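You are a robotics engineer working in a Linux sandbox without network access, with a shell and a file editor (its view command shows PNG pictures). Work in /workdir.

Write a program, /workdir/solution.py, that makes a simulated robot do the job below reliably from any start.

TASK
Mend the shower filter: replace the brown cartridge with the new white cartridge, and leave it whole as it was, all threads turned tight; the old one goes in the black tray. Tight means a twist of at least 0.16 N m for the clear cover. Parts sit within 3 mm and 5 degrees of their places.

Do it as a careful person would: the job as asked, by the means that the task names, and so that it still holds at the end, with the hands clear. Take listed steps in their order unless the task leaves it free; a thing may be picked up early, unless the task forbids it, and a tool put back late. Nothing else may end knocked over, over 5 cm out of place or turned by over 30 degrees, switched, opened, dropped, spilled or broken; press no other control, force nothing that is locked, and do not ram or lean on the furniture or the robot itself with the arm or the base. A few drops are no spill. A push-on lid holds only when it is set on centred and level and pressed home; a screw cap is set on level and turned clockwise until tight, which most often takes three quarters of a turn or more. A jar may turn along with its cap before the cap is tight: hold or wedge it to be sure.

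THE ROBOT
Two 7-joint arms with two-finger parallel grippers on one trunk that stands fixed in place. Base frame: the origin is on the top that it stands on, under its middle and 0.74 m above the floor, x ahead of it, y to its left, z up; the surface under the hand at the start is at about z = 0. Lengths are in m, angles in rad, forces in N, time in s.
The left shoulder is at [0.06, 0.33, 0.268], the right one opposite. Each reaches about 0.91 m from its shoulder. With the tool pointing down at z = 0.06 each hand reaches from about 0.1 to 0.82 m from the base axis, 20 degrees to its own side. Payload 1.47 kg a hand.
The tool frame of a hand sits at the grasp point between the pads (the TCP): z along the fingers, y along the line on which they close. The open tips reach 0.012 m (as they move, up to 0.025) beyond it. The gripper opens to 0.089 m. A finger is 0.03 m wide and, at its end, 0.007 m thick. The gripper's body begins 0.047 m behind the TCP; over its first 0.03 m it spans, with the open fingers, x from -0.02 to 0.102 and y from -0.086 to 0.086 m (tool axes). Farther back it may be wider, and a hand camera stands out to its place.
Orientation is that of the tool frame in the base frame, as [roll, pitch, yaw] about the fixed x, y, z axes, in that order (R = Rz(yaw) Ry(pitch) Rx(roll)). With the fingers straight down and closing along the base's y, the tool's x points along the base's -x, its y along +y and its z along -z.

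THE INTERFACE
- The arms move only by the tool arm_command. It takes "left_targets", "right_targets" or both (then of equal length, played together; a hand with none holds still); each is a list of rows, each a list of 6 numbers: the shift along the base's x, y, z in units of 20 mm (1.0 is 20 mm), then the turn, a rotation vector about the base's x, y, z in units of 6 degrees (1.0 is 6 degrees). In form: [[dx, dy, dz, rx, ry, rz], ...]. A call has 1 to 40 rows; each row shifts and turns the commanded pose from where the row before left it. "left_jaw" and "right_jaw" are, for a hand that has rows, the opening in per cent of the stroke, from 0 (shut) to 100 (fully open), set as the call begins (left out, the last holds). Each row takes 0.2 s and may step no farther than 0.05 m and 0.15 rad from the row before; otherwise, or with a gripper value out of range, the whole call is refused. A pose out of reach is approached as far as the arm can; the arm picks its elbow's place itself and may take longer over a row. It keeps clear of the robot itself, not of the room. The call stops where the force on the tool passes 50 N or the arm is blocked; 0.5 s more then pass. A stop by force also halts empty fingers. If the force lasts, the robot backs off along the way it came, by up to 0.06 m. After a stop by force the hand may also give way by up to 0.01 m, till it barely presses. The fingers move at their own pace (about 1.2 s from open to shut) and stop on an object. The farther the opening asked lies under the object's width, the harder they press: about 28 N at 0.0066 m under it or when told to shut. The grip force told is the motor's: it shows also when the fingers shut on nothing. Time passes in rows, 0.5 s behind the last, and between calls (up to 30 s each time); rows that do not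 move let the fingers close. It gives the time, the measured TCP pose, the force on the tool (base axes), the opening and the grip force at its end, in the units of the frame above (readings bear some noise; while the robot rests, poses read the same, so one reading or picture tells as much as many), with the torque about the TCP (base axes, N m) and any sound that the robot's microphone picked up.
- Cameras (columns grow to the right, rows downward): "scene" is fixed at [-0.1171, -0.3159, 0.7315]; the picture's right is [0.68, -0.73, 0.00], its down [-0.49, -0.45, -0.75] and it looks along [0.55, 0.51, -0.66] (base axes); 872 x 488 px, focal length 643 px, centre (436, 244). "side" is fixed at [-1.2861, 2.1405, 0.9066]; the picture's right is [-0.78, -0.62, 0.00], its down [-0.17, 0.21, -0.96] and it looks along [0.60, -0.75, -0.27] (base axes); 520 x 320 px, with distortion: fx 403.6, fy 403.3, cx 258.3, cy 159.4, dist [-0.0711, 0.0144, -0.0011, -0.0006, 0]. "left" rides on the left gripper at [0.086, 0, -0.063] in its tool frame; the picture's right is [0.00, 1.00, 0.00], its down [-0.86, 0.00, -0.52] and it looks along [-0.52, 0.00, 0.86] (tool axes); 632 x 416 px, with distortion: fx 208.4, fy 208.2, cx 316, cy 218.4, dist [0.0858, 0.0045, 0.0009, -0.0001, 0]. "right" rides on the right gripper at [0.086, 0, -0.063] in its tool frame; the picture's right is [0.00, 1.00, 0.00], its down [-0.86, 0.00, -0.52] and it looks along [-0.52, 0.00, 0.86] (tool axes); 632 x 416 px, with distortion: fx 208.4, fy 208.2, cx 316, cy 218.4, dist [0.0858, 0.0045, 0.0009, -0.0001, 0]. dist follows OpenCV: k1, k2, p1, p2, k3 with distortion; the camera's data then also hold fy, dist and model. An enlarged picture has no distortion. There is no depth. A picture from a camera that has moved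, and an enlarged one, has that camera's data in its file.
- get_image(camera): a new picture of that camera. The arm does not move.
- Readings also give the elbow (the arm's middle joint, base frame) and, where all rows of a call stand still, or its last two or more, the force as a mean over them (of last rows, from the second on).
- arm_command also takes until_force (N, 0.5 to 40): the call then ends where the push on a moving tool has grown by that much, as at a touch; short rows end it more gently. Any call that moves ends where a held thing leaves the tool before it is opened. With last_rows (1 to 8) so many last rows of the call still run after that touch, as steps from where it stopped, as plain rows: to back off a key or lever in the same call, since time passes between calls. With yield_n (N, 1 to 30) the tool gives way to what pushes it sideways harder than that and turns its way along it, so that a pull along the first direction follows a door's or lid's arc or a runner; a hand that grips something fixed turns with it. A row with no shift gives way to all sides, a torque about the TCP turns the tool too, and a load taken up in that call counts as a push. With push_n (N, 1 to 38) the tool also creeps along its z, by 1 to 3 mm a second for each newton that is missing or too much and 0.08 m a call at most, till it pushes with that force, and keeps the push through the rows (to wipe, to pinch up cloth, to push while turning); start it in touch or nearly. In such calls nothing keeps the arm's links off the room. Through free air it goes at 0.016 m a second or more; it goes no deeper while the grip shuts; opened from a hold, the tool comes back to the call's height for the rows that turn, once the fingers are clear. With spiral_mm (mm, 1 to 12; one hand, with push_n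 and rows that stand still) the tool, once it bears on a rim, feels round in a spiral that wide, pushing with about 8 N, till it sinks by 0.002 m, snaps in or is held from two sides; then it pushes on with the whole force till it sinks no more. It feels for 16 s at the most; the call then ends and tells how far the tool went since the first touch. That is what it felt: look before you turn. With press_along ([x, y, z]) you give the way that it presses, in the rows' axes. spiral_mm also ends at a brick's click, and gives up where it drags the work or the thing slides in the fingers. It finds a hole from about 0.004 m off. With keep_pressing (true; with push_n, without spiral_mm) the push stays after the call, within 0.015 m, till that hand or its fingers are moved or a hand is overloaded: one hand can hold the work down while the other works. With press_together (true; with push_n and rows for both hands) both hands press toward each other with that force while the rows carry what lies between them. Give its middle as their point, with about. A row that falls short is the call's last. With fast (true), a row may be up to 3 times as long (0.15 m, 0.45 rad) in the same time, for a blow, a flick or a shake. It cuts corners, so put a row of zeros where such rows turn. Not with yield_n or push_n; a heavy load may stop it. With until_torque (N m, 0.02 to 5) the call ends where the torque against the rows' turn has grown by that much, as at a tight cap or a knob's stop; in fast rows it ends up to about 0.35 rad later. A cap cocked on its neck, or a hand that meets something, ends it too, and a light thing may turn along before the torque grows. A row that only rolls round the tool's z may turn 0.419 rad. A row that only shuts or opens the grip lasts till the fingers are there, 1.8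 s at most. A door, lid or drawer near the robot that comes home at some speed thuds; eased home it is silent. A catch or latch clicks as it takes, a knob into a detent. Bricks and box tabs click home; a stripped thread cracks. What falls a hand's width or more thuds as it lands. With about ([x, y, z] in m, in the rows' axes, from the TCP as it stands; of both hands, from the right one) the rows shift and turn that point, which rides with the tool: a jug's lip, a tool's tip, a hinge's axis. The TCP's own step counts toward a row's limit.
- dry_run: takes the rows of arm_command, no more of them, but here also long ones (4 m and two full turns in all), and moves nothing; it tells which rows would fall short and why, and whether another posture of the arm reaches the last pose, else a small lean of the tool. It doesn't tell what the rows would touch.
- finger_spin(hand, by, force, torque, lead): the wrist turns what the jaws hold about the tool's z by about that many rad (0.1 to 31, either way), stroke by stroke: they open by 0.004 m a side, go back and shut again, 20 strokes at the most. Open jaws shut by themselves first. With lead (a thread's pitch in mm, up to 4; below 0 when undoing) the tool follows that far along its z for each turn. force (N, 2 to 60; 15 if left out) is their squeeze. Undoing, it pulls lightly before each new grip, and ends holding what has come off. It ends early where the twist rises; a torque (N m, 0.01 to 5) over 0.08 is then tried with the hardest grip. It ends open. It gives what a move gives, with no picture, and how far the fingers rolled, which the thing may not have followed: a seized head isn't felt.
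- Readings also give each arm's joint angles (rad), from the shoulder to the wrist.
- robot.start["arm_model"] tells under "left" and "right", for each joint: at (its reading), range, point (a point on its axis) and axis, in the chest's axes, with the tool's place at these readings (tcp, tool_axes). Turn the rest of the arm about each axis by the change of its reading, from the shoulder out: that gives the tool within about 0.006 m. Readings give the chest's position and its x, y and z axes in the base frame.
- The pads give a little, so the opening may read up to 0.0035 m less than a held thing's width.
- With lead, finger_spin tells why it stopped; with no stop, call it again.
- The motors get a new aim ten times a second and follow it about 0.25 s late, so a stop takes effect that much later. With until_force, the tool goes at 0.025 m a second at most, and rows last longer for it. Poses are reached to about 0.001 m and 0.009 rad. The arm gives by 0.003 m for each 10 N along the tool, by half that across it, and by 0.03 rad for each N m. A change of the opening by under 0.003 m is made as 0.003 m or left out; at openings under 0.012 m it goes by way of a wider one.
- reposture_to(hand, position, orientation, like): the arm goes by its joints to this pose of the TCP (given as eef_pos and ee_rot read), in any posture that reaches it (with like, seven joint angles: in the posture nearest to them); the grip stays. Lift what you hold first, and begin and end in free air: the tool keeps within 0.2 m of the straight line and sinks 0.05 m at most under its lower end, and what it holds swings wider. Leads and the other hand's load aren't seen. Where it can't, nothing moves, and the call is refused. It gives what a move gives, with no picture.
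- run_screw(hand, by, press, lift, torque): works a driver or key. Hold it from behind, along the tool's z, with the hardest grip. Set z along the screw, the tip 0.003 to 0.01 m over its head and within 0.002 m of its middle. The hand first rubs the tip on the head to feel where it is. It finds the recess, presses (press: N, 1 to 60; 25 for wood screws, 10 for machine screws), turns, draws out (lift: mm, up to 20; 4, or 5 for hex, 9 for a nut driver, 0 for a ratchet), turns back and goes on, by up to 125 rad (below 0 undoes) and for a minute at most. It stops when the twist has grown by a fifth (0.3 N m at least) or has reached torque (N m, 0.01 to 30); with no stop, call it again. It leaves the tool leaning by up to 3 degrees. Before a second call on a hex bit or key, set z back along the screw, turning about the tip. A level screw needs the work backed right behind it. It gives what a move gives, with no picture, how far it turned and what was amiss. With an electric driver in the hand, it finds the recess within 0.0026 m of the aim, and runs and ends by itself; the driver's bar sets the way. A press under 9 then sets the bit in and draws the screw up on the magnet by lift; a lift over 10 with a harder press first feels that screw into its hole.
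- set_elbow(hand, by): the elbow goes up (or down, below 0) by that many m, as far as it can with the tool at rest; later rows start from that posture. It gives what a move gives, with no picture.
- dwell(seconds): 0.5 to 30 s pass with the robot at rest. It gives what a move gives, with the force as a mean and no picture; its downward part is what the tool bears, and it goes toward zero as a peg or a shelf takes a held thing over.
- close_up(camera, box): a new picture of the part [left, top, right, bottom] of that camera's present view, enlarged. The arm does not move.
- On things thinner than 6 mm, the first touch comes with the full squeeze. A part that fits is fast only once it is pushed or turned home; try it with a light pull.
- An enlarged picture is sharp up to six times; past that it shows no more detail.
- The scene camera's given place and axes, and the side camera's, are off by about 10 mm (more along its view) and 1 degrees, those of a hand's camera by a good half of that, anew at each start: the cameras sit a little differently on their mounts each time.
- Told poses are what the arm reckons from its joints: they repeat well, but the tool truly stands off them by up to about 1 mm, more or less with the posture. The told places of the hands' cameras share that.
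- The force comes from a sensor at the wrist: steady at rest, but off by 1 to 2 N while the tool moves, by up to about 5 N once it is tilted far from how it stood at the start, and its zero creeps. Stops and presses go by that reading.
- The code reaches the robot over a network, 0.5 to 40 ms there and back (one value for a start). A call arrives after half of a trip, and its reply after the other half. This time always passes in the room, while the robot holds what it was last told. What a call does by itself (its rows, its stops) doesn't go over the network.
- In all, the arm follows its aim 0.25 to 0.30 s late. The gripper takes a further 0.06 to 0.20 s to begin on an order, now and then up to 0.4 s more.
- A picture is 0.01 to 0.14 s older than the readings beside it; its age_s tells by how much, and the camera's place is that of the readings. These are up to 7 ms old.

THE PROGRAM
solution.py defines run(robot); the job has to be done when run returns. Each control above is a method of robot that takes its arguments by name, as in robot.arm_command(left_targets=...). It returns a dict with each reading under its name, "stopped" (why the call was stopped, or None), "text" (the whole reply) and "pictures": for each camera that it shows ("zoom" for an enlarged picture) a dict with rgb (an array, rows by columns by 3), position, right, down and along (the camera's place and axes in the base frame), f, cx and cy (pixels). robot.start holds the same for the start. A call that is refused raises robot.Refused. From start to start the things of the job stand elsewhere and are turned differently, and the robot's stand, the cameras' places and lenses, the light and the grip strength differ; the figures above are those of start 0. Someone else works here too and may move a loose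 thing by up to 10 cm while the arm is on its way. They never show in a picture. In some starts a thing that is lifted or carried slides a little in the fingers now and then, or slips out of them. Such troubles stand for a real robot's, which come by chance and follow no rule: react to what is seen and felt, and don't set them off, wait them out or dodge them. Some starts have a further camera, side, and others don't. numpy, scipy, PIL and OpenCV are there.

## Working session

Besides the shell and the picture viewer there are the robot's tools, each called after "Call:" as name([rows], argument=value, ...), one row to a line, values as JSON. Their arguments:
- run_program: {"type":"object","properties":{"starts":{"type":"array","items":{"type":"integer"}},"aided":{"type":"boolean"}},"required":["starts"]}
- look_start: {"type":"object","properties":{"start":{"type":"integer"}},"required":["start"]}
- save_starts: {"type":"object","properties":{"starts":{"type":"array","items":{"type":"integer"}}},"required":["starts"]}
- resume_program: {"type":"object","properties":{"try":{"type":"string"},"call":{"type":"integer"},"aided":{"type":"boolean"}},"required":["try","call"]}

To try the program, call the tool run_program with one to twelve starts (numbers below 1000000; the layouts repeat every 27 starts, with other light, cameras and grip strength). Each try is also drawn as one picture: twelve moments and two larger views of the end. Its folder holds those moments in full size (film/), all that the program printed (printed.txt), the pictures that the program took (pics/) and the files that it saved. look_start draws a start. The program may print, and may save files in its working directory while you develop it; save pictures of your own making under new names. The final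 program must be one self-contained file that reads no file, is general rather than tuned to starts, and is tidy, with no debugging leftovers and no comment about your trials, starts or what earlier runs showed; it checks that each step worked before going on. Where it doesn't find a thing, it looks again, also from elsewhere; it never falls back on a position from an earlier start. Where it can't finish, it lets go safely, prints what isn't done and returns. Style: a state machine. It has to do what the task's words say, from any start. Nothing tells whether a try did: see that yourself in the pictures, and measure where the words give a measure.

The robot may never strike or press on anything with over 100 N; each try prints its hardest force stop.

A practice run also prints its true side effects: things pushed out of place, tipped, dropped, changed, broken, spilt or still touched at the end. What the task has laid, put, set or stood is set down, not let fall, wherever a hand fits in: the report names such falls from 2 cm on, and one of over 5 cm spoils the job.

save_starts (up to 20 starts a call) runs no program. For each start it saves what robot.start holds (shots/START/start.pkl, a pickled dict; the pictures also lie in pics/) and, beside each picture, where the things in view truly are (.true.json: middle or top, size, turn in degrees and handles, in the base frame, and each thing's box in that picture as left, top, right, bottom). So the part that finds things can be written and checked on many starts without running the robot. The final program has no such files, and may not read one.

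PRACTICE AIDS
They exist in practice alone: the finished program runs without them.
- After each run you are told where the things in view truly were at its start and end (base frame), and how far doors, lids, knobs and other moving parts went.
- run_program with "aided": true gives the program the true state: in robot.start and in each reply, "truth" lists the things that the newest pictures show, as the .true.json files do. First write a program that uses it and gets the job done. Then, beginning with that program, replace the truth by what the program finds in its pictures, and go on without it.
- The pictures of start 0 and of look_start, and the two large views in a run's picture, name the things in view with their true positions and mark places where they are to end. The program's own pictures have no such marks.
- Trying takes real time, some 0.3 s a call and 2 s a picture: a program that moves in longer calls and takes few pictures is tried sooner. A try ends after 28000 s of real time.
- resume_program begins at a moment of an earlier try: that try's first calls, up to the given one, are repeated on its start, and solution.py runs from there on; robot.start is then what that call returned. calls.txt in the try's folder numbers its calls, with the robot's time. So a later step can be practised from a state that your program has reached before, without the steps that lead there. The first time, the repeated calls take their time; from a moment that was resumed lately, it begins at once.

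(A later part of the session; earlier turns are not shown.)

View /workdir/dev/m.png

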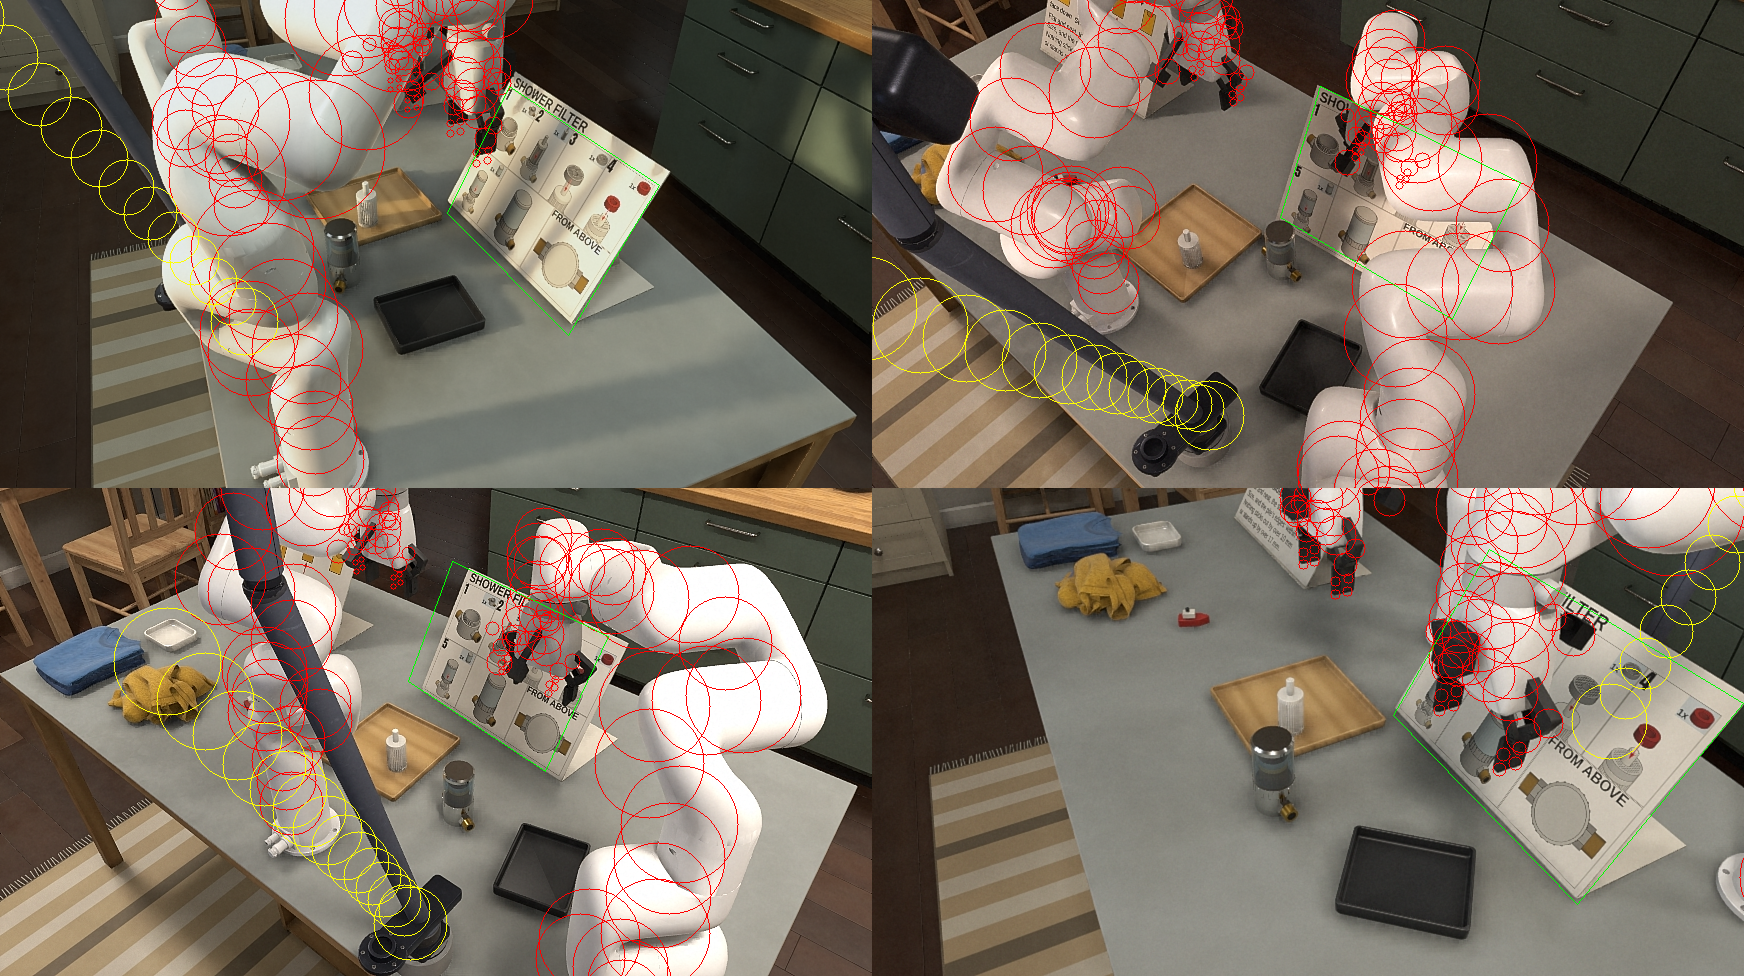

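```bash
cd /workdir; ls; ls dev dev/src runs; cat dev/src/p1.py
```

```text
dev
pics
runs
shots
solution.py
start0
dev:
a1.py
a2.py
common.py
g1.py
lib0.py
m.png
m0.png
m1.png
m2.png
mont.py
src

dev/src:
p1.py

runs:
003_start0
004_start0
005_start0
006_start1
006_start2
006_start27
006_start3
006_start4
006_start5
006_start54
006_start81
007_start0
008_start0
009_start0
010_start0
011_start0
012_start0
013_start12
014_start0
"""Replace the cartridge of a shower filter with a two-armed robot.

The filter is a stack: body, cartridge (push fit), sieve (loose), seal (push
fit) and a screwed cover.  One hand, the worker, handles the parts from above;
the other, the helper, holds the filter down while the push fits are pulled.
Things are found by matching their outlines in the hand cameras' pictures.
The job itself is the state machine in class Job.
"""
from dataclasses import dataclass, field, replace
from itertools import product

import cv2
import numpy as np
from scipy.spatial.transform import Rotation

X, Y, Z = np.eye(3)
DEG = np.pi / 180


class Stuck(Exception):
    """A step cannot be carried out."""


class NoWay(Stuck):
    """An arm has no clear posture or path for a move."""


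class Dropped(Exception):
    """A part has left the fingers."""


# ---------------------------------------------------------------- geometry

def turn(axis, angle):
    """Rotation matrices about a unit axis, one for each angle."""
    cross = np.cross(np.eye(3), axis)
    angle = np.asarray(angle, float)[..., None, None]
    return np.eye(3) + np.sin(angle) * cross + (1 - np.cos(angle)) * (cross @ cross)


def apply(rotation, vector):
    return (rotation @ np.asarray(vector)[..., None])[..., 0]


def inverse(rotation):
    return np.swapaxes(rotation, -1, -2)


def norm(vector):
    return np.linalg.norm(vector, axis=-1)


def unit(vector):
    return vector / np.maximum(norm(vector), 1e-12)[..., None]


def wrap(angle):
    return (angle + np.pi) % (2 * np.pi) - np.pi


def at_height(point, z):
    return np.array([point[0], point[1], z])


def hand_axes(heading, lean=0.0):
    """Tool axes with the fingers down, leaning toward where the camera looks."""
    return turn(Z, heading) @ turn(Y, -lean) @ np.diag([-1.0, 1.0, -1.0])


def tip_reach(opening):
    """How far the finger tips stand beyond the TCP; they swing on 55 mm links."""
    return np.sqrt(0.055 ** 2 - ((opening - 0.017) / 2) ** 2) - 0.0296


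# ------------------------------------------------------------------ things

@dataclass(frozen=True)
class Part:
    radius: float
    height: float
    seat: float        # height of its underside in the whole filter
    mouth: float       # height at which it meets the part that takes it
    grip_at: float     # height of the finger tips over its underside
    grip_width: float


OLD, NEW, SIEVE, SEAL, COVER = "brown cartridge", "white cartridge", "sieve", "seal", "cover"
BODY, SCRAP, SPARES, LEAFLET = "filter", "black tray", "spares tray", "leaflet"
PARTS = {
    OLD: Part(0.020, 0.097, 0.012, 0.047, 0.076, 0.0115),
    NEW: Part(0.020, 0.097, 0.012, 0.047, 0.046, 0.040),
    SIEVE: Part(0.020, 0.010, 0.082, 0.109, 0.0015, 0.040),
    SEAL: Part(0.0135, 0.010, 0.092, 0.109, 0.0015, 0.027),
    COVER: Part(0.029, 0.085, 0.035, 0.109, 0.042, 0.058),
}
TRAYS = {SCRAP: (0.065, 0.080, 0.022), SPARES: (0.105, 0.1125, 0.016)}  # half sides, height
TRAY_FLOOR, TRAY_WALL = 0.005, 0.008
DRUM = 0.070  # height of a cartridge without its stem
SHEET_HALF, SHEET_FOOT, SHEET_TOP = 0.21, np.array([0, -0.0965, 0.002]), np.array([0, 0.045, 0.265])


@dataclass
class Thing:
    kind: str
    foot: np.ndarray  # the middle of its underside
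    axes: np.ndarray = field(default_factory=lambda: np.eye(3))
    stack: tuple = ()  # the parts that are mounted on the filter's body

    @property
    def middle(self):
        return self.foot + self.axes[:, 2] * (PARTS[self.kind].height / 2 if self.kind in PARTS else 0)

    @property
    def tilt(self):
        return np.arccos(np.clip(self.axes[2, 2], -1, 1))

    @property
    def yaw(self):
        return np.arctan2(self.axes[1, 0], self.axes[0, 0])

    def solids(self):
        """Boxes (three half sizes) and cylinders (two), with middle and axes."""
        square = np.eye(3)
        if self.kind in PARTS:
            part = PARTS[self.kind]
            return [((part.radius, part.height / 2), Z * part.height / 2, square)]
        if self.kind == BODY:
            mounted = [PARTS[name] for name in self.stack]
            return [((0.029, 0.0235), Z * 0.0235, square), ((0.049, 0.013, 0.016), Z * 0.016, square)] + [
                ((p.radius, p.height / 2), Z * (p.seat + p.height / 2), square) for p in mounted]
        if self.kind in TRAYS:
            a, b, h = TRAYS[self.kind]
            w = TRAY_WALL / 2
            return ([((a, b, TRAY_FLOOR), np.zeros(3), square)]
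                    + [((w, b, h), X * s * (a - w), square) for s in (-1, 1)]
                    + [((a, w, h), Y * s * (b - w), square) for s in (-1, 1)])
        slope = SHEET_TOP - SHEET_FOOT
        return [((SHEET_HALF, norm(slope) / 2, 0.006), SHEET_FOOT + slope / 2,
                 turn(X, np.arctan2(slope[2], slope[1]))),
                ((SHEET_HALF, 0.05, 0.15), Y * 0.045, square)]

    def distance(self, points):
        """Signed distance of points from the thing's surface."""
        local = (points - self.foot) @ self.axes
        nearest = np.inf
        for half, middle, axes in self.solids():
            p = np.abs((local - middle) @ axes)
            if len(half) == 2:
                p = np.stack([norm(p[..., :2]), p[..., 2]], -1)
            out = p - half
            nearest = np.minimum(nearest, norm(np.maximum(out, 0)) + np.minimum(out.max(-1), 0))
        return nearest


# -------------------------------------------------------------------- arms

STROKE = 0.0888
GIVE = 0.0003  # m per N along the tool
# Balls that cover the right arm with all joints at zero: link, x, y, z from the shoulder, radius.
LINK_BALLS = np.array([
    (0, 0, 0, -.22, .06), (0, 0, 0, -.16, .055), (0, 0, 0, -.11, .055),
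    (1, 0, .02, -.07, .06), (1, 0, .075, -.04, .055), (1, 0, .07, 0, .06),
    (2, 0, -.01, 0, .065), (2, 0, 0, .07, .06), (2, 0, 0, .13, .06),
    (3, 0, 0, .18, .06), (3, .03, .03, .24, .055), (3, .0525, .025, .293, .055),
    (3, .0525, -.03, .293, .055), (4, .0525, -.07, .293, .058), (4, .015, -.08, .35, .05),
    (4, -.025, -.07, .41, .055), (4, -.025, -.01, .41, .055), (4, -.025, 0, .46, .05),
    (5, -.025, 0, .51, .05), (5, -.025, -.05, .57, .045), (5, -.025, -.062, .6355, .048),
    (6, -.025, -.02, .6355, .047), (6, -.025, .028, .6355, .047), (6, -.065, .018, .6355, .047),
    (6, -.101, 0, .625, .043), (6, -.101, 0, .668, .042)])
# Balls that cover the gripper's body, the box on its back and the camera, in tool axes.
HAND_BALLS = np.array([
    (0, 0, -.172, .044), (0, .012, -.13, .038), (0, -.012, -.13, .038),
    (0, .022, -.095, .033), (0, -.022, -.095, .033),
    (0, .03, -.066, .025), (0, 0, -.066, .025), (0, -.03, -.066, .025),
    (-.042, .007, -.093, .018), (-.042, -.007, -.093, .018), (-.042, 0, -.11, .02),
    (.06, 0, -.11, .013), (.094, 0, -.083, .021)])
MAST_BALLS = np.array([(.01, 0, .03, .06)] + [(-.4 * z + .03, 0, z, .04) for z in np.arange(.08, .7, .05)])


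class Arm:
    """Kinematics, readings and plain moves of one arm."""

    def __init__(self, robot, side, readings):
        self.robot, self.side, self.readings = robot, side, readings
        model = robot.start["arm_model"][side]
        chest = np.array(robot.start["chest position"])
        self.limits = np.array(model["range"])
        self.pivots, self.spindles = np.array(model["point"]) + chest, unit(np.array(model["axis"]))
        frames = self.frames(-np.array(model["at"]))
        self.pivots = np.array([r @ p + t for (r, t), p in zip(frames, self.pivots)])
        self.spindles = np.round([r @ a for (r, _), a in zip(frames, self.spindles)])
        rotation, shift = frames[7]
        self.zero_tcp = rotation @ (model["tcp"] + chest) + shift
        self.zero_axes = np.round(rotation @ np.array(model["tool_axes"]).T)
        self.shoulder = self.pivots[0]
        self.sense = self.spindles[0, 2]  # the arms are mirror images
        self.outward = np.sign(self.shoulder[1])
        self.load = None          # the held part, as a Thing in tool axes
        self.mount = np.zeros(6)  # correction of the camera's told place and axes
        self.calibrated = False

    # Kinematics, each for any array of postures.

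    def frames(self, q):
        rotation, shift = turn(Z, 0 * q[..., 0]), 0 * q[..., :3]
        frames = [(rotation, shift)]
        for i, (pivot, spindle) in enumerate(zip(self.pivots, self.spindles)):
            step = turn(spindle, q[..., i])
            shift = shift + apply(rotation, pivot - step @ pivot)
            rotation = rotation @ step
            frames.append((rotation, shift))
        return frames

    def pose_at(self, q):
        rotation, shift = self.frames(q)[7]
        return rotation @ self.zero_tcp + shift, rotation @ self.zero_axes

    def postures(self, tcp, axes, roll):
        """The four postures that give a tool pose with the last joint at roll; NaN for none."""
        upper, fore = self.pivots[3] - self.shoulder, self.pivots[5] - self.pivots[3]
        wrist = axes @ self.zero_axes.T @ turn(Z, -self.sense * roll)
        span = tcp - wrist @ (self.zero_tcp - self.pivots[5]) - self.shoulder
        with np.errstate(invalid="ignore", divide="ignore"):
            bend = np.arccos((norm(span) ** 2 - upper @ upper - fore @ fore) / (2 * norm(upper) * norm(fore)))
            q4 = bend + np.arctan2(upper[0], upper[2]) - np.arctan2(fore[0], fore[2])
            chord, line, hinge = unit(upper + turn(Y, q4) @ fore), unit(span), wrist[..., 1]
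            slant = q4 - np.arctan2(chord[..., 0], chord[..., 2])
            along = (hinge * line).sum(-1)
            across = hinge - along[..., None] * line
            cosine = (-along / np.tan(slant) / norm(across))[..., None]
            sine = np.sqrt(1 - cosine ** 2)
        flat = np.stack([chord, np.cross(Y, chord), np.broadcast_to(Y, chord.shape)], -2)
        found = []
        for elbow, flip in product((-1, 1), repeat=2):
            normal = cosine * unit(across) + elbow * sine * np.cross(line, unit(across))
            ball = np.stack([line, normal, np.cross(line, normal)], -1) @ flat
            rest = inverse(ball @ turn(Y, q4)) @ wrist
            found.append(np.stack([
                self.sense * np.arctan2(flip * ball[..., 1, 2], flip * ball[..., 0, 2]),
                flip * np.arccos(np.clip(ball[..., 2, 2], -1, 1)),
                self.sense * np.arctan2(flip * ball[..., 2, 1], -flip * ball[..., 2, 0]),
                q4,
                self.sense * np.arctan2(-rest[..., 0, 1], rest[..., 1, 1]),
                np.arctan2(-rest[..., 2, 0], rest[..., 2, 2]),
                np.broadcast_to(wrap(roll), q4.shape)], -1))
        return np.array(found)

    def easy_roll(self, tcp, axes):
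        """The last joint's angle that turns the wrist toward the shoulder."""
        back = apply(self.zero_axes @ inverse(axes), self.shoulder - tcp)
        return -self.sense * np.arctan2(back[..., 1], back[..., 0])

    def balls(self, q, opening=None):
        """Middles, radii and links of the balls round the arm; fingers and load are link 8."""
        opening = self.opening if opening is None else opening
        tip, half = tip_reach(opening), opening / 2
        knuckles = [(0, s * (half + out), z, radius) for s in (-1, 1) for out, z, radius in
                    ((0.034, 2 * tip - 0.092, 0.013), (0.012, tip - 0.05, 0.016))]
        fingers = [(x, s * (half + 0.004), tip - back, 0.007) for s, x, back in
                   product((-1, 1), (-0.009, 0.009), (0.007, 0.025))]
        if self.load:
            part = PARTS[self.load.kind]
            end = min(part.radius, part.height / 2)
            fingers += [(*(self.load.foot + self.load.axes[:, 2] * h), part.radius)
                        for h in np.linspace(end, part.height - end, 3)]
        hand = np.vstack([HAND_BALLS, knuckles, fingers])
        middles = np.vstack([LINK_BALLS[:, 1:4] * (1, -self.outward, 1) + self.shoulder,
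                             hand[:, :3] @ self.zero_axes.T + self.zero_tcp])
        links = np.r_[LINK_BALLS[:, 0], [7] * (len(hand) - len(fingers)), [8] * len(fingers)]
        placed = [middles[np.minimum(links, 7) == i] @ inverse(rotation) + shift[..., None, :]
                  for i, (rotation, shift) in enumerate(self.frames(q))]
        return np.concatenate(placed, -2), np.r_[LINK_BALLS[:, 4], hand[:, 3]], links

    # Readings.

    def read(self, name):
        return np.array(self.readings[f"{self.side}_{name}"], float)

    tcp = property(lambda self: self.read("eef_pos"))
    axes = property(lambda self: Rotation.from_euler("xyz", self.read("ee_rot")).as_matrix())
    heading = property(lambda self: np.arctan2(-self.axes[0, 1], self.axes[1, 1]))
    joints = property(lambda self: self.read("joint angles"))
    opening = property(lambda self: float(self.read("grip_width")))
    push = property(lambda self: self.read("force")[2])
    twist = property(lambda self: self.read("moment")[2])

    def carried(self):
        """The held part in base axes."""
        return Thing(self.load.kind, self.tcp + self.axes @ self.load.foot, self.axes @ self.load.axes)

    def take(self, thing):
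        self.load = Thing(thing.kind, (thing.foot - self.tcp) @ self.axes, self.axes.T @ thing.axes)

    # Moves.

    def call(self, control, **arguments):
        reply = getattr(self.robot, control)(**arguments)
        self.readings.update(reply)
        if self.load and self.opening < 0.005:
            lost, self.load = self.carried(), None
            raise Dropped(lost)
        return reply

    def rows(self, steps, **options):
        """Play steps (shift in m, turn in rad); tell whether they ran to their end."""
        options[f"{self.side}_targets"] = (np.array(steps) / np.repeat([0.02, 6 * DEG], 3)).tolist()
        return not self.call("arm_command", **options)["stopped"]

    def rest(self, rows=2, **options):
        self.rows(np.zeros((rows, 6)), **options)

    def jaw(self, opening):
        self.rest(1, **{f"{self.side}_jaw": float(np.clip(100 * opening / STROKE, 0, 100))})

    def glide(self, tcp, axes=None, pace=0.02, **options):
        """Move in a straight line, by pace in each row."""
        swing = np.zeros(3) if axes is None else Rotation.from_matrix(axes @ self.axes.T).as_rotvec()
        count = int(np.clip(np.ceil(max(norm(tcp - self.tcp) / pace, norm(swing) / 0.12)), 1, 40))
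        return self.rows([np.r_[tcp - self.tcp, swing] / count] * count, **options)

    def rise(self, by, pace=0.02):
        self.glide(self.tcp + Z * by, pace=pace)

    def settle(self, tcp, axes):
        """Reach a pose in free air as exactly as the arm can."""
        for _ in range(4):
            if norm(tcp - self.tcp) < 0.0004 and norm(axes[:, 2] - self.axes[:, 2]) < 0.005:
                break
            self.glide(tcp, axes, pace=0.01)

    def feel(self, tcp, force=4.0, axes=None, pace=0.004):
        """Move until the pose is reached or something holds the tool; tell which."""
        for _ in range(4):
            before = self.tcp
            if self.glide(tcp, axes, pace, until_force=force):
                return norm(tcp - self.tcp) < 0.003 + GIVE * force
            if norm(self.tcp - before) < 0.001:
                break
        return False

    def spin(self, angle, pace=0.4, **options):
        """Turn the upright tool counterclockwise as seen from above."""
        count = max(1, int(np.ceil(abs(angle) / pace)))
        return self.rows([np.r_[0, 0, 0, Z * angle / count]] * count, **options)

    def ease(self, to=0.0):
        """Take back the downward push that the arm's give has stored."""
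        for _ in range(3):
            if self.push < to + 1.5:
                break
            self.rows([np.r_[Z * GIVE * (self.push - to), 0, 0, 0]])


# ---------------------------------------------------------------- planning

@dataclass
class Plan:
    cost: float
    option: int
    poses: list
    postures: np.ndarray


class Planner:
    """Chooses postures and joint paths that keep the arms off the things and each other."""

    def __init__(self, arms, things):
        self.arms, self.things = arms, things
        self.random = np.random.default_rng(0)

    def other(self, arm):
        return next(a for a in self.arms if a is not arm)

    def clearance(self, arm, q, opening=None, touching=(), other_q=None):
        """The narrowest gap for each posture; the gripper may meet the things in touching."""
        middles, radii, links = arm.balls(q, opening)
        gaps = middles[..., 2] - radii
        gaps[..., links == 8] = 1.0 if touching else gaps[..., links == 8]
        for name, thing in self.things.items():
            points = middles
            if touching and thing.kind in TRAYS:  # fingers may go down to a tray's floor
                points = middles.copy()
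                points[..., links == 8, 2] = np.maximum(points[..., links == 8, 2], radii[links == 8] + 0.016)
            gap = thing.distance(points) - radii
            if name in touching:
                gap[..., links >= 7] = 1.0
            gaps = np.minimum(gaps, gap)
        least = gaps[..., links >= 2].min(-1)

        def between(mine, theirs, their_radii):
            a = middles[..., mine, :]
            square = (a * a).sum(-1)[..., None] + (theirs * theirs).sum(-1)[..., None, :] - 2 * a @ inverse(theirs)
            return (np.sqrt(np.abs(square)) - radii[mine, None] - their_radii).min((-1, -2))

        other = self.other(arm)
        theirs, their_radii, _ = other.balls(other.joints if other_q is None else other_q)
        trunk = links <= 2
        return np.min([least, between(links >= 2, theirs, their_radii) - 0.008,
                       between(links >= 2, MAST_BALLS[:, :3], MAST_BALLS[:, 3]) - 0.008,
                       between(links >= 6, middles[..., trunk, :], radii[trunk])], 0)

    def plans(self, arm, options, rolls=(0, -0.3, 0.3), bias=0.0, other_q=None, **context):
        """Clear postures, best first, for options that each are a short run of tool poses."""
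        tcp = np.array([[pose[0] for pose in option] for option in options])
        axes = np.array([[pose[1] for pose in option] for option in options])
        roll = arm.easy_roll(tcp[:, :1], axes[:, :1]) + np.array(rolls)[:, None, None]
        q = arm.postures(tcp, axes, roll).reshape(-1, tcp.shape[1], 7)
        option = np.arange(len(q)) % len(options)
        slack = np.minimum(q - arm.limits[:, 0], arm.limits[:, 1] - q).min((1, 2))
        change = np.ptp(q, axis=1).max(-1)
        keep = (slack > 0.08) & (change < 1.0) & (q[..., 3].min(1) > 0.7)
        q, option, slack, change = q[keep], option[keep], slack[keep], change[keep]
        if not len(q):
            return []
        if other_q is not None and other_q.ndim > 1:
            other_q = other_q[option, None]
        gap = self.clearance(arm, q, other_q=other_q, **context).min(1)
        rotation, shift = arm.frames(q[:, -1])[3]
        elbow = (rotation @ arm.pivots[3] + shift)[:, 2]
        cost = (0.06 / np.clip(gap, 0.001, 0.04) + 0.1 / np.minimum(slack, 0.5) + change - 4 * elbow
                + 0.5 * np.abs(q[:, 0, 2]) + 0.15 * norm(q[:, 0] - arm.joints)
                + np.broadcast_to(bias, len(options))[option])
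        return [Plan(cost[i], option[i], options[option[i]], q[i]) for i in np.argsort(cost) if gap[i] > 0.003]

    def raised(self, arm, q, by):
        """The posture near q with the tool that much higher, or q if there is none."""
        tcp, axes = arm.pose_at(q)
        near = arm.postures(tcp + Z * by, axes, q[6] + np.linspace(-0.3, 0.3, 13)).reshape(-1, 7)
        near = near[((near > arm.limits[:, 0] + 0.05) & (near < arm.limits[:, 1] - 0.05)).all(1)]
        return near[np.argmin(norm(near - q))] if len(near) else q

    def route(self, arm, goal):
        """Postures that lead to the goal by clear straight lines of the joints, or None."""
        start = arm.joints
        ends = np.array([start, goal])
        end_gaps, (end_tcps, end_axes) = self.clearance(arm, ends), arm.pose_at(ends)

        def clear(stops):
            q = np.vstack([np.linspace(a, b, 3 + int(norm(b - a) / 0.06)) for a, b in zip([start] + stops, stops)])
            tcp, axes = arm.pose_at(q)
            wanted = (end_gaps - 0.003 + 0.1 * norm(tcp[:, None] - end_tcps)).min(1)
            level = not arm.load or axes[:, 2, 2].max() < end_axes[:, 2, 2].max() + 0.12
            return level and (self.clearance(arm, q) > np.minimum(wanted, 0.022)).all()

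        lifts = [[]] + [[self.raised(arm, q, by) for q in which] for by in (0.05, 0.11, 0.2)
                        for which in ([start], [goal], [start, goal])]
        for stops in lifts:
            if clear(stops + [goal]):
                return stops + [goal]
        first, last = self.raised(arm, start, 0.11), self.raised(arm, goal, 0.11)
        for spread in np.linspace(0.1, 1.0, 150):
            via = (first + last) / 2 + self.random.normal(0, spread, 7)
            via = np.clip(via, arm.limits[:, 0] + 0.1, arm.limits[:, 1] - 0.1)
            for stops in ([via, goal], [first, via, last, goal]):
                if clear(stops):
                    return stops
        return None

    def travel(self, arm, plans):
        """Take the arm to the first posture of the best plan that it can get to."""
        for plan in plans[:8]:
            stops = self.route(arm, plan.postures[0])
            try:
                if stops and all(self.swing(arm, q) for q in stops):
                    return plan
            except arm.robot.Refused:
                continue
        raise NoWay(f"the {arm.side} arm has no clear way")

    def swing(self, arm, goal):
        """Follow a straight line of the joints, in pieces so short that the robot keeps to it."""
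        line = arm.pose_at(np.linspace(arm.joints, goal, 12))[0]
        bulge = norm(line - np.linspace(line[0], line[-1], 12)).max()
        if bulge > 0.12 or line[:, 2].min() < line[[0, -1], 2].min() - 0.03:
            return self.swing(arm, (arm.joints + goal) / 2) and self.swing(arm, goal)
        tcp, axes = arm.pose_at(goal)
        if np.abs(goal - arm.joints).max() > 0.01:
            arm.call("reposture_to", hand=arm.side, position=tcp.tolist(), like=goal.tolist(),
                     orientation=Rotation.from_matrix(axes).as_euler("xyz").tolist())
        return norm(arm.tcp - tcp) < 0.01 and np.abs(goal - arm.joints).max() < 0.5
```

```bash
cd /workdir; cat dev/common.py; cat dev/mont.py; cat dev/lib0.py; cat dev/a2.py; cat solution.py
```

```text
import json,pickle,glob
import numpy as np
def truth(s):
    T={}
    for f in glob.glob(f'/workdir/shots/{s}/pics/*.true.json'):
        for t in json.load(open(f))['things']:
            if 'centre' in t: T[t['name']]=t
    return T
def start(s): return pickle.load(open(f'/workdir/shots/{s}/start.pkl','rb'))
import cv2
from scipy.spatial.transform import Rotation as Rot
def proj(pic,P):
    d=np.asarray(P)-pic['position']; z=d@pic['along']; x=d@pic['right']/z; y=d@pic['down']/z
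    if 'dist' in pic:
        k1,k2,p1,p2,k3=pic['dist']; r2=x*x+y*y; k=1+k1*r2+k2*r2*r2
        x,y=x*k+2*p1*x*y+p2*(r2+2*x*x),y*k+p1*(r2+2*y*y)+2*p2*x*y
    return np.stack([pic['cx']+pic['f']*x,pic['cy']+pic.get('fy',pic['f'])*y],-1)
import sys,cv2,numpy as np
def mont(files,cols,out,w=None):
    ims=[cv2.imread(f) if isinstance(f,str) else f for f in files]
    H,W=ims[0].shape[:2]
    if w: H=int(H*w/W); W=w
    ims=[cv2.resize(i,(W,H),interpolation=cv2.INTER_AREA) for i in ims]
    while len(ims)%cols: ims.append(np.zeros_like(ims[0]))
    cv2.imwrite(out,np.vstack([np.hstack(ims[r:r+cols]) for r in range(0,len(ims),cols)]))
if __name__=='__main__':
    mont(sys.argv[3:],int(sys.argv[1]),'/workdir/dev/m.png',int(sys.argv[2]) or None)
import numpy as np, cv2
from scipy.spatial.transform import Rotation as Rot
def down(yaw):
    return Rot.from_euler('z',yaw).as_matrix()@np.diag([-1.,1.,-1.])
class Arm:
    def __init__(s,robot,side):
        s.robot=robot; s.side=side; s.r=robot.start
    def g(s,k): return np.array(s.r[s.side+'_'+k])
    @property
    def p(s): return s.g('eef_pos')
    @property
    def R(s): return Rot.from_euler('xyz',s.g('ee_rot')).as_matrix()
    @property
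    def yaw(s): return np.arctan2(-s.R[1,0],-s.R[0,0])
    def log(s,tag=''):
        extra={k:v for k,v in s.r.items() if not (k.startswith('left_') or k.startswith('right_') or k in('text','truth','pictures','clock','chest position','chest axes') or 'allow a turn' in k) and v is not None}
        if extra.get("stopped"): extra={"stopped":extra["stopped"][:90]}
        print(tag,'t',s.r['clock'],'p',s.p,'yaw %.1f'%np.degrees(s.yaw),'F',s.g('force'),'M',s.g('moment'),'w',s.g('grip_width'),s.g('finger_force'),'j7',s.g('joint angles')[6],extra)
    def rows(s,rows,jaw=None,tag='',**kw):
        rows=[[float(v) for v in np.r_[np.array(r[:3])/0.02,np.degrees(r[3:])/6]] for r in rows]
        kw[s.side+'_targets']=rows
        if jaw is not None: kw[s.side+'_jaw']=float(np.clip(jaw/0.0888*100,0,100))
        s.r=s.robot.arm_command(**kw); s.log(tag); return s.r
    def go(s,p,R=None,jaw=None,step=0.03,tag='go',**kw):
        d=np.array(p)-s.p
        w=np.zeros(3) if R is None else Rot.from_matrix(R@s.R.T).as_rotvec()
        n=int(min(40,max(1,np.ceil(np.linalg.norm(d)/step),np.ceil(np.linalg.norm(w)/0.14))))
        return s.rows([np.r_[d,w]/n]*n,jaw,tag,**kw)
    def jaw(s,w): return s.rows([np.zeros(6)],w,'jaw')
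    def call(s,name,**kw):
        s.r=getattr(s.robot,name)(**kw); s.log(name); return s.r
def truth(r):
    return {t['name']:t for t in r['truth'] if 'centre' in t}
def show(robot,cam='scene',names=None):
    T=truth(robot.get_image(camera=cam))
    print('   TRUTH',[(n,t['centre'],t['yaw'],t['tilt']) for n,t in T.items() if (names is None and 'tray' not in n and 'leaf' not in n) or (names and any(k in n for k in names))])
    return T
def zoom(robot,a,P,half):
    R=a.R; c=a.p+R@[0.086,0,-0.063]; d=R.T@(np.array(P)-c)
    x=d@[0,1,0]; y=d@[-0.857,0,-0.516]; z=d@[-0.516,0,0.857]
    u=316+208*x/z; v=218+208*y/z; h=208*half/z
    return robot.close_up(camera=a.side,box=[int(max(0,u-h)),int(max(0,v-h)),int(min(631,u+h)),int(min(415,v+h))])
def spin(a,by,per=0.4,**kw):
    n=int(np.ceil(abs(by)/per)); z=-a.R[:,2] if per>0.15 else np.array([0,0,1.])
    return a.rows([np.r_[0,0,0,z*by/n]]*n,**kw)
def level(az,th):
    d=np.array([np.cos(az),np.sin(az),0]); z=np.cos(th)*d+[0,0,-np.sin(th)]; x=np.sin(th)*d+[0,0,np.cos(th)]
    return np.c_[x,np.cross(z,x),z]
class Kin:
    def __init__(s,st,side):
        m=st['arm_model'][side]; s.at=np.array(m['at']); s.rng=np.array(m['range']); c=np.array(st['chest position'])
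        s.pt=np.array(m['point'])+c; s.ax=np.array(m['axis']); s.tcp=np.array(m['tcp'])+c; s.R0=np.array(m['tool_axes']).T
    def fk(s,q):
        R=np.eye(3); t=np.zeros(3); P=[];A=[];F=[]
        for i in range(7):
            P.append(R@s.pt[i]+t); A.append(R@s.ax[i])
            r=cv2.Rodrigues(s.ax[i]*(q[i]-s.at[i]))[0]
            t=t+R@(s.pt[i]-r@s.pt[i]); R=R@r; F.append((R,t))
        return R@s.tcp+t,R@s.R0,np.array(P),np.array(A),F
    def ik(s,p,R,q,pref=None):
        q=np.array(q,float)
        for i in range(200):
            p0,R0,P,A,_=s.fk(q); e=np.r_[p-p0,cv2.Rodrigues(R@R0.T)[0].ravel()]
            J=np.vstack([np.cross(A,p0-P).T,A.T]); Ji=J.T@np.linalg.inv(J@J.T+1e-4*np.eye(6))
            d=Ji@e
            if pref is not None and i<170: d+=(np.eye(7)-Ji@J)@(pref-q)*0.2
            q=np.clip(q+d*min(1,0.3/(np.abs(d).max()+1e-9)),s.rng[:,0],s.rng[:,1])
        return q
from common import *
from mont import mont
import sys,time,types; sys.path.insert(0,'src')
from p1 import *
np.set_printoptions(precision=3,suppress=True,linewidth=200)
ims=[]
def mk(s):
    st=start(s); rb=types.SimpleNamespace(start=st); rd=dict(st)
    return st,[Arm(rb,x,rd) for x in('left','right')]
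for s in (5,2,21,1):
    st,arms=mk(s); pic=st['pictures']['scene']; I=pic['rgb'][...,::-1].copy()
    for a in arms:
        q=a.joints; p,R=a.pose_at(q); P=a.postures(p,R,q[6]); print(np.abs(p-a.tcp).max(),np.nanmin(np.abs(P-q).max(1)))
        m,r,l=a.balls(q)
        for c,rr in zip(m,r):
            z=(c-pic['position'])@pic['along']
            if z>0.1: cv2.circle(I,tuple(proj(pic,c).astype(int)),int(rr*pic['f']/z),(0,0,255),1)
    for b in MAST_BALLS:
        z=(b[:3]-pic['position'])@pic['along']
        if z>0.1: cv2.circle(I,tuple(proj(pic,b[:3]).astype(int)),int(b[3]*pic['f']/z),(0,255,255),1)
    L=truth(s)['shower filter leaflet']; R=turn(Z,L['yaw']*DEG); c=at_height(L['centre'],0)
    Q=np.array([SHEET_FOOT-X*.21,SHEET_FOOT+X*.21,SHEET_TOP+X*.21,SHEET_TOP-X*.21])@R.T+c
    cv2.polylines(I,[proj(pic,Q).astype(int)],True,(0,255,0),1)
    ims.append(I)
mont(ims,2,'m.png')
import numpy as np, cv2
from scipy.spatial.transform import Rotation as Rot
def down(yaw):
    return Rot.from_euler('z',yaw).as_matrix()@np.diag([-1.,1.,-1.])
class Arm:
    def __init__(s,robot,side):
        s.robot=robot; s.side=side; s.r=robot.start
    def g(s,k): return np.array(s.r[s.side+'_'+k])
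    @property
    def p(s): return s.g('eef_pos')
    @property
    def R(s): return Rot.from_euler('xyz',s.g('ee_rot')).as_matrix()
    @property
    def yaw(s): return np.arctan2(-s.R[1,0],-s.R[0,0])
    def log(s,tag=''):
        extra={k:v for k,v in s.r.items() if not (k.startswith('left_') or k.startswith('right_') or k in('text','truth','pictures','clock','chest position','chest axes') or 'allow a turn' in k) and v is not None}
        if extra.get("stopped"): extra={"stopped":extra["stopped"][:90]}
        print(tag,'t',s.r['clock'],'p',s.p,'yaw %.1f'%np.degrees(s.yaw),'F',s.g('force'),'M',s.g('moment'),'w',s.g('grip_width'),s.g('finger_force'),'j7',s.g('joint angles')[6],extra)
    def rows(s,rows,jaw=None,tag='',**kw):
        rows=[[float(v) for v in np.r_[np.array(r[:3])/0.02,np.degrees(r[3:])/6]] for r in rows]
        kw[s.side+'_targets']=rows
        if jaw is not None: kw[s.side+'_jaw']=float(np.clip(jaw/0.0888*100,0,100))
        s.r=s.robot.arm_command(**kw); s.log(tag); return s.r
    def go(s,p,R=None,jaw=None,step=0.03,tag='go',**kw):
        d=np.array(p)-s.p
        w=np.zeros(3) if R is None else Rot.from_matrix(R@s.R.T).as_rotvec()
        n=int(min(40,max(1,np.ceil(np.linalg.norm(d)/step),np.ceil(np.linalg.norm(w)/0.14))))
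        return s.rows([np.r_[d,w]/n]*n,jaw,tag,**kw)
    def jaw(s,w): return s.rows([np.zeros(6)],w,'jaw')
    def call(s,name,**kw):
        s.r=getattr(s.robot,name)(**kw); s.log(name); return s.r
def truth(r):
    return {t['name']:t for t in r['truth'] if 'centre' in t}
def show(robot,cam='scene',names=None):
    T=truth(robot.get_image(camera=cam))
    print('   TRUTH',[(n,t['centre'],t['yaw'],t['tilt']) for n,t in T.items() if (names is None and 'tray' not in n and 'leaf' not in n) or (names and any(k in n for k in names))])
    return T
def zoom(robot,a,P,half):
    R=a.R; c=a.p+R@[0.086,0,-0.063]; d=R.T@(np.array(P)-c)
    x=d@[0,1,0]; y=d@[-0.857,0,-0.516]; z=d@[-0.516,0,0.857]
    u=316+208*x/z; v=218+208*y/z; h=208*half/z
    return robot.close_up(camera=a.side,box=[int(max(0,u-h)),int(max(0,v-h)),int(min(631,u+h)),int(min(415,v+h))])
def spin(a,by,per=0.4,**kw):
    n=int(np.ceil(abs(by)/per)); z=-a.R[:,2] if per>0.15 else np.array([0,0,1.])
    return a.rows([np.r_[0,0,0,z*by/n]]*n,**kw)
def level(az,th):
    d=np.array([np.cos(az),np.sin(az),0]); z=np.cos(th)*d+[0,0,-np.sin(th)]; x=np.sin(th)*d+[0,0,np.cos(th)]
    return np.c_[x,np.cross(z,x),z]
class Kin:
    def __init__(s,st,side):
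        m=st['arm_model'][side]; s.at=np.array(m['at']); s.rng=np.array(m['range']); c=np.array(st['chest position'])
        s.pt=np.array(m['point'])+c; s.ax=np.array(m['axis']); s.tcp=np.array(m['tcp'])+c; s.R0=np.array(m['tool_axes']).T
    def fk(s,q):
        R=np.eye(3); t=np.zeros(3); P=[];A=[];F=[]
        for i in range(7):
            P.append(R@s.pt[i]+t); A.append(R@s.ax[i])
            r=cv2.Rodrigues(s.ax[i]*(q[i]-s.at[i]))[0]
            t=t+R@(s.pt[i]-r@s.pt[i]); R=R@r; F.append((R,t))
        return R@s.tcp+t,R@s.R0,np.array(P),np.array(A),F
    def ik(s,p,R,q,pref=None):
        q=np.array(q,float)
        for i in range(200):
            p0,R0,P,A,_=s.fk(q); e=np.r_[p-p0,cv2.Rodrigues(R@R0.T)[0].ravel()]
            J=np.vstack([np.cross(A,p0-P).T,A.T]); Ji=J.T@np.linalg.inv(J@J.T+1e-4*np.eye(6))
            d=Ji@e
            if pref is not None and i<170: d+=(np.eye(7)-Ji@J)@(pref-q)*0.2
            q=np.clip(q+d*min(1,0.3/(np.abs(d).max()+1e-9)),s.rng[:,0],s.rng[:,1])
        return q
def run(robot):
    a=Arm(robot,'left'); b=Arm(robot,'right'); log=a.log; a.log=b.log=lambda t:None
    R=down(a.yaw); N=['cover','body']
    a.go([*a.p[:2],0.22],R)
    b.jaw(0.08); b.go(b.p+[0,0,0.01]); b.go(b.p-0.1*b.R[:,2]); b.go(b.p+[0,-0.1,0.15])
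    T=show(robot,'scene',N); C=np.array(T['clear cover']['centre'][:2]); B=np.array(T['shower filter body']['centre'][:2])+[0.0015,0]
    R=down(-0.5)
    a.go([*C,0.22],R,jaw=0.085); a.go([*C,0.1],R); a.go([*C,0.065],R,step=0.01); a.jaw(0)
    a.go([*C,0.195],R); a.go([*B,0.195],R); a.go([*B,0.125],R); a.log=log
    a.go([*B,0.10],R,step=0.002,until_force=4); show(robot,'scene',N)
    for k in range(5):
        r=spin(a,-4.8,push_n=8,until_torque=0.07); show(robot,'scene',N)
        if r['stopped']: break
        a.log=lambda t:None
        a.jaw(0.075); spin(a,4.8); a.jaw(0)
        a.log=log
    a.jaw(0.075); 
    B=np.array(show(robot,'scene',N)['clear cover']['centre'][:2])
    a.go([*B,0.083],R); a.jaw(0)
    a.rows([np.zeros(6)]*6,push_n=36,keep_pressing=True)
    for i in range(10):
        a.rows([[0,0,0,0,0,-0.035]]*2,push_n=36,keep_pressing=True)
        if i%3==0: show(robot,'scene',N)
```

```bash
cd /workdir; for d in runs/*; do echo $d $(ls $d/pics 2>/dev/null | grep -c png); done; ls runs/008_start0/pics runs/013_start12/pics runs/003_start0/pics runs/004_start0/pics | head -80; python3 dev/mont.py 2 0 start0/pics/000_scene.png start0/pics/000_left.png start0/pics/000_right.png start0/pics/000_side.png
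```

```text
runs/003_start0 10
runs/004_start0 18
runs/005_start0 19
runs/006_start1 5
runs/006_start2 5
runs/006_start27 5
runs/006_start3 5
runs/006_start4 5
runs/006_start5 5
runs/006_start54 5
runs/006_start81 5
runs/007_start0 16
runs/008_start0 17
runs/009_start0 32
runs/010_start0 5
runs/011_start0 7
runs/012_start0 14
runs/013_start12 16
runs/014_start0 11
runs/003_start0/pics:
000_left.json
000_left.png
000_right.json
000_right.png
000_scene.json
000_scene.png
000_side.json
000_side.png
001_zoom.json
001_zoom.png
002_zoom.json
002_zoom.png
003_zoom.json
003_zoom.png
004_zoom.json
004_zoom.png
005_zoom.json
005_zoom.png
006_zoom.json
006_zoom.png

runs/004_start0/pics:
000_left.json
000_left.png
000_right.json
000_right.png
000_scene.json
000_scene.png
000_side.json
000_side.png
002_left.json
002_left.png
004_left.json
004_left.png
006_left.json
006_left.png
009_left.json
009_left.png
012_left.json
012_left.png
014_left.json
014_left.png
016_left.json
016_left.png
019_left.json
019_left.png
021_left.json
021_left.png
023_left.json
023_left.png
025_left.json
025_left.png
027_left.json
027_left.png
030_left.json
030_left.png
032_left.json
032_left.png

runs/008_start0/pics:
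044_scene.json
044_scene.png
049_scene.json
049_scene.png
054_scene.json
054_scene.png
058_scene.json
058_scene.png
062_scene.json
062_scene.png
066_scene.json
066_scene.png
070_scene.json
070_scene.png
074_scene.json
074_scene.png
078_scene.json
078_scene.png
082_scene.json
```

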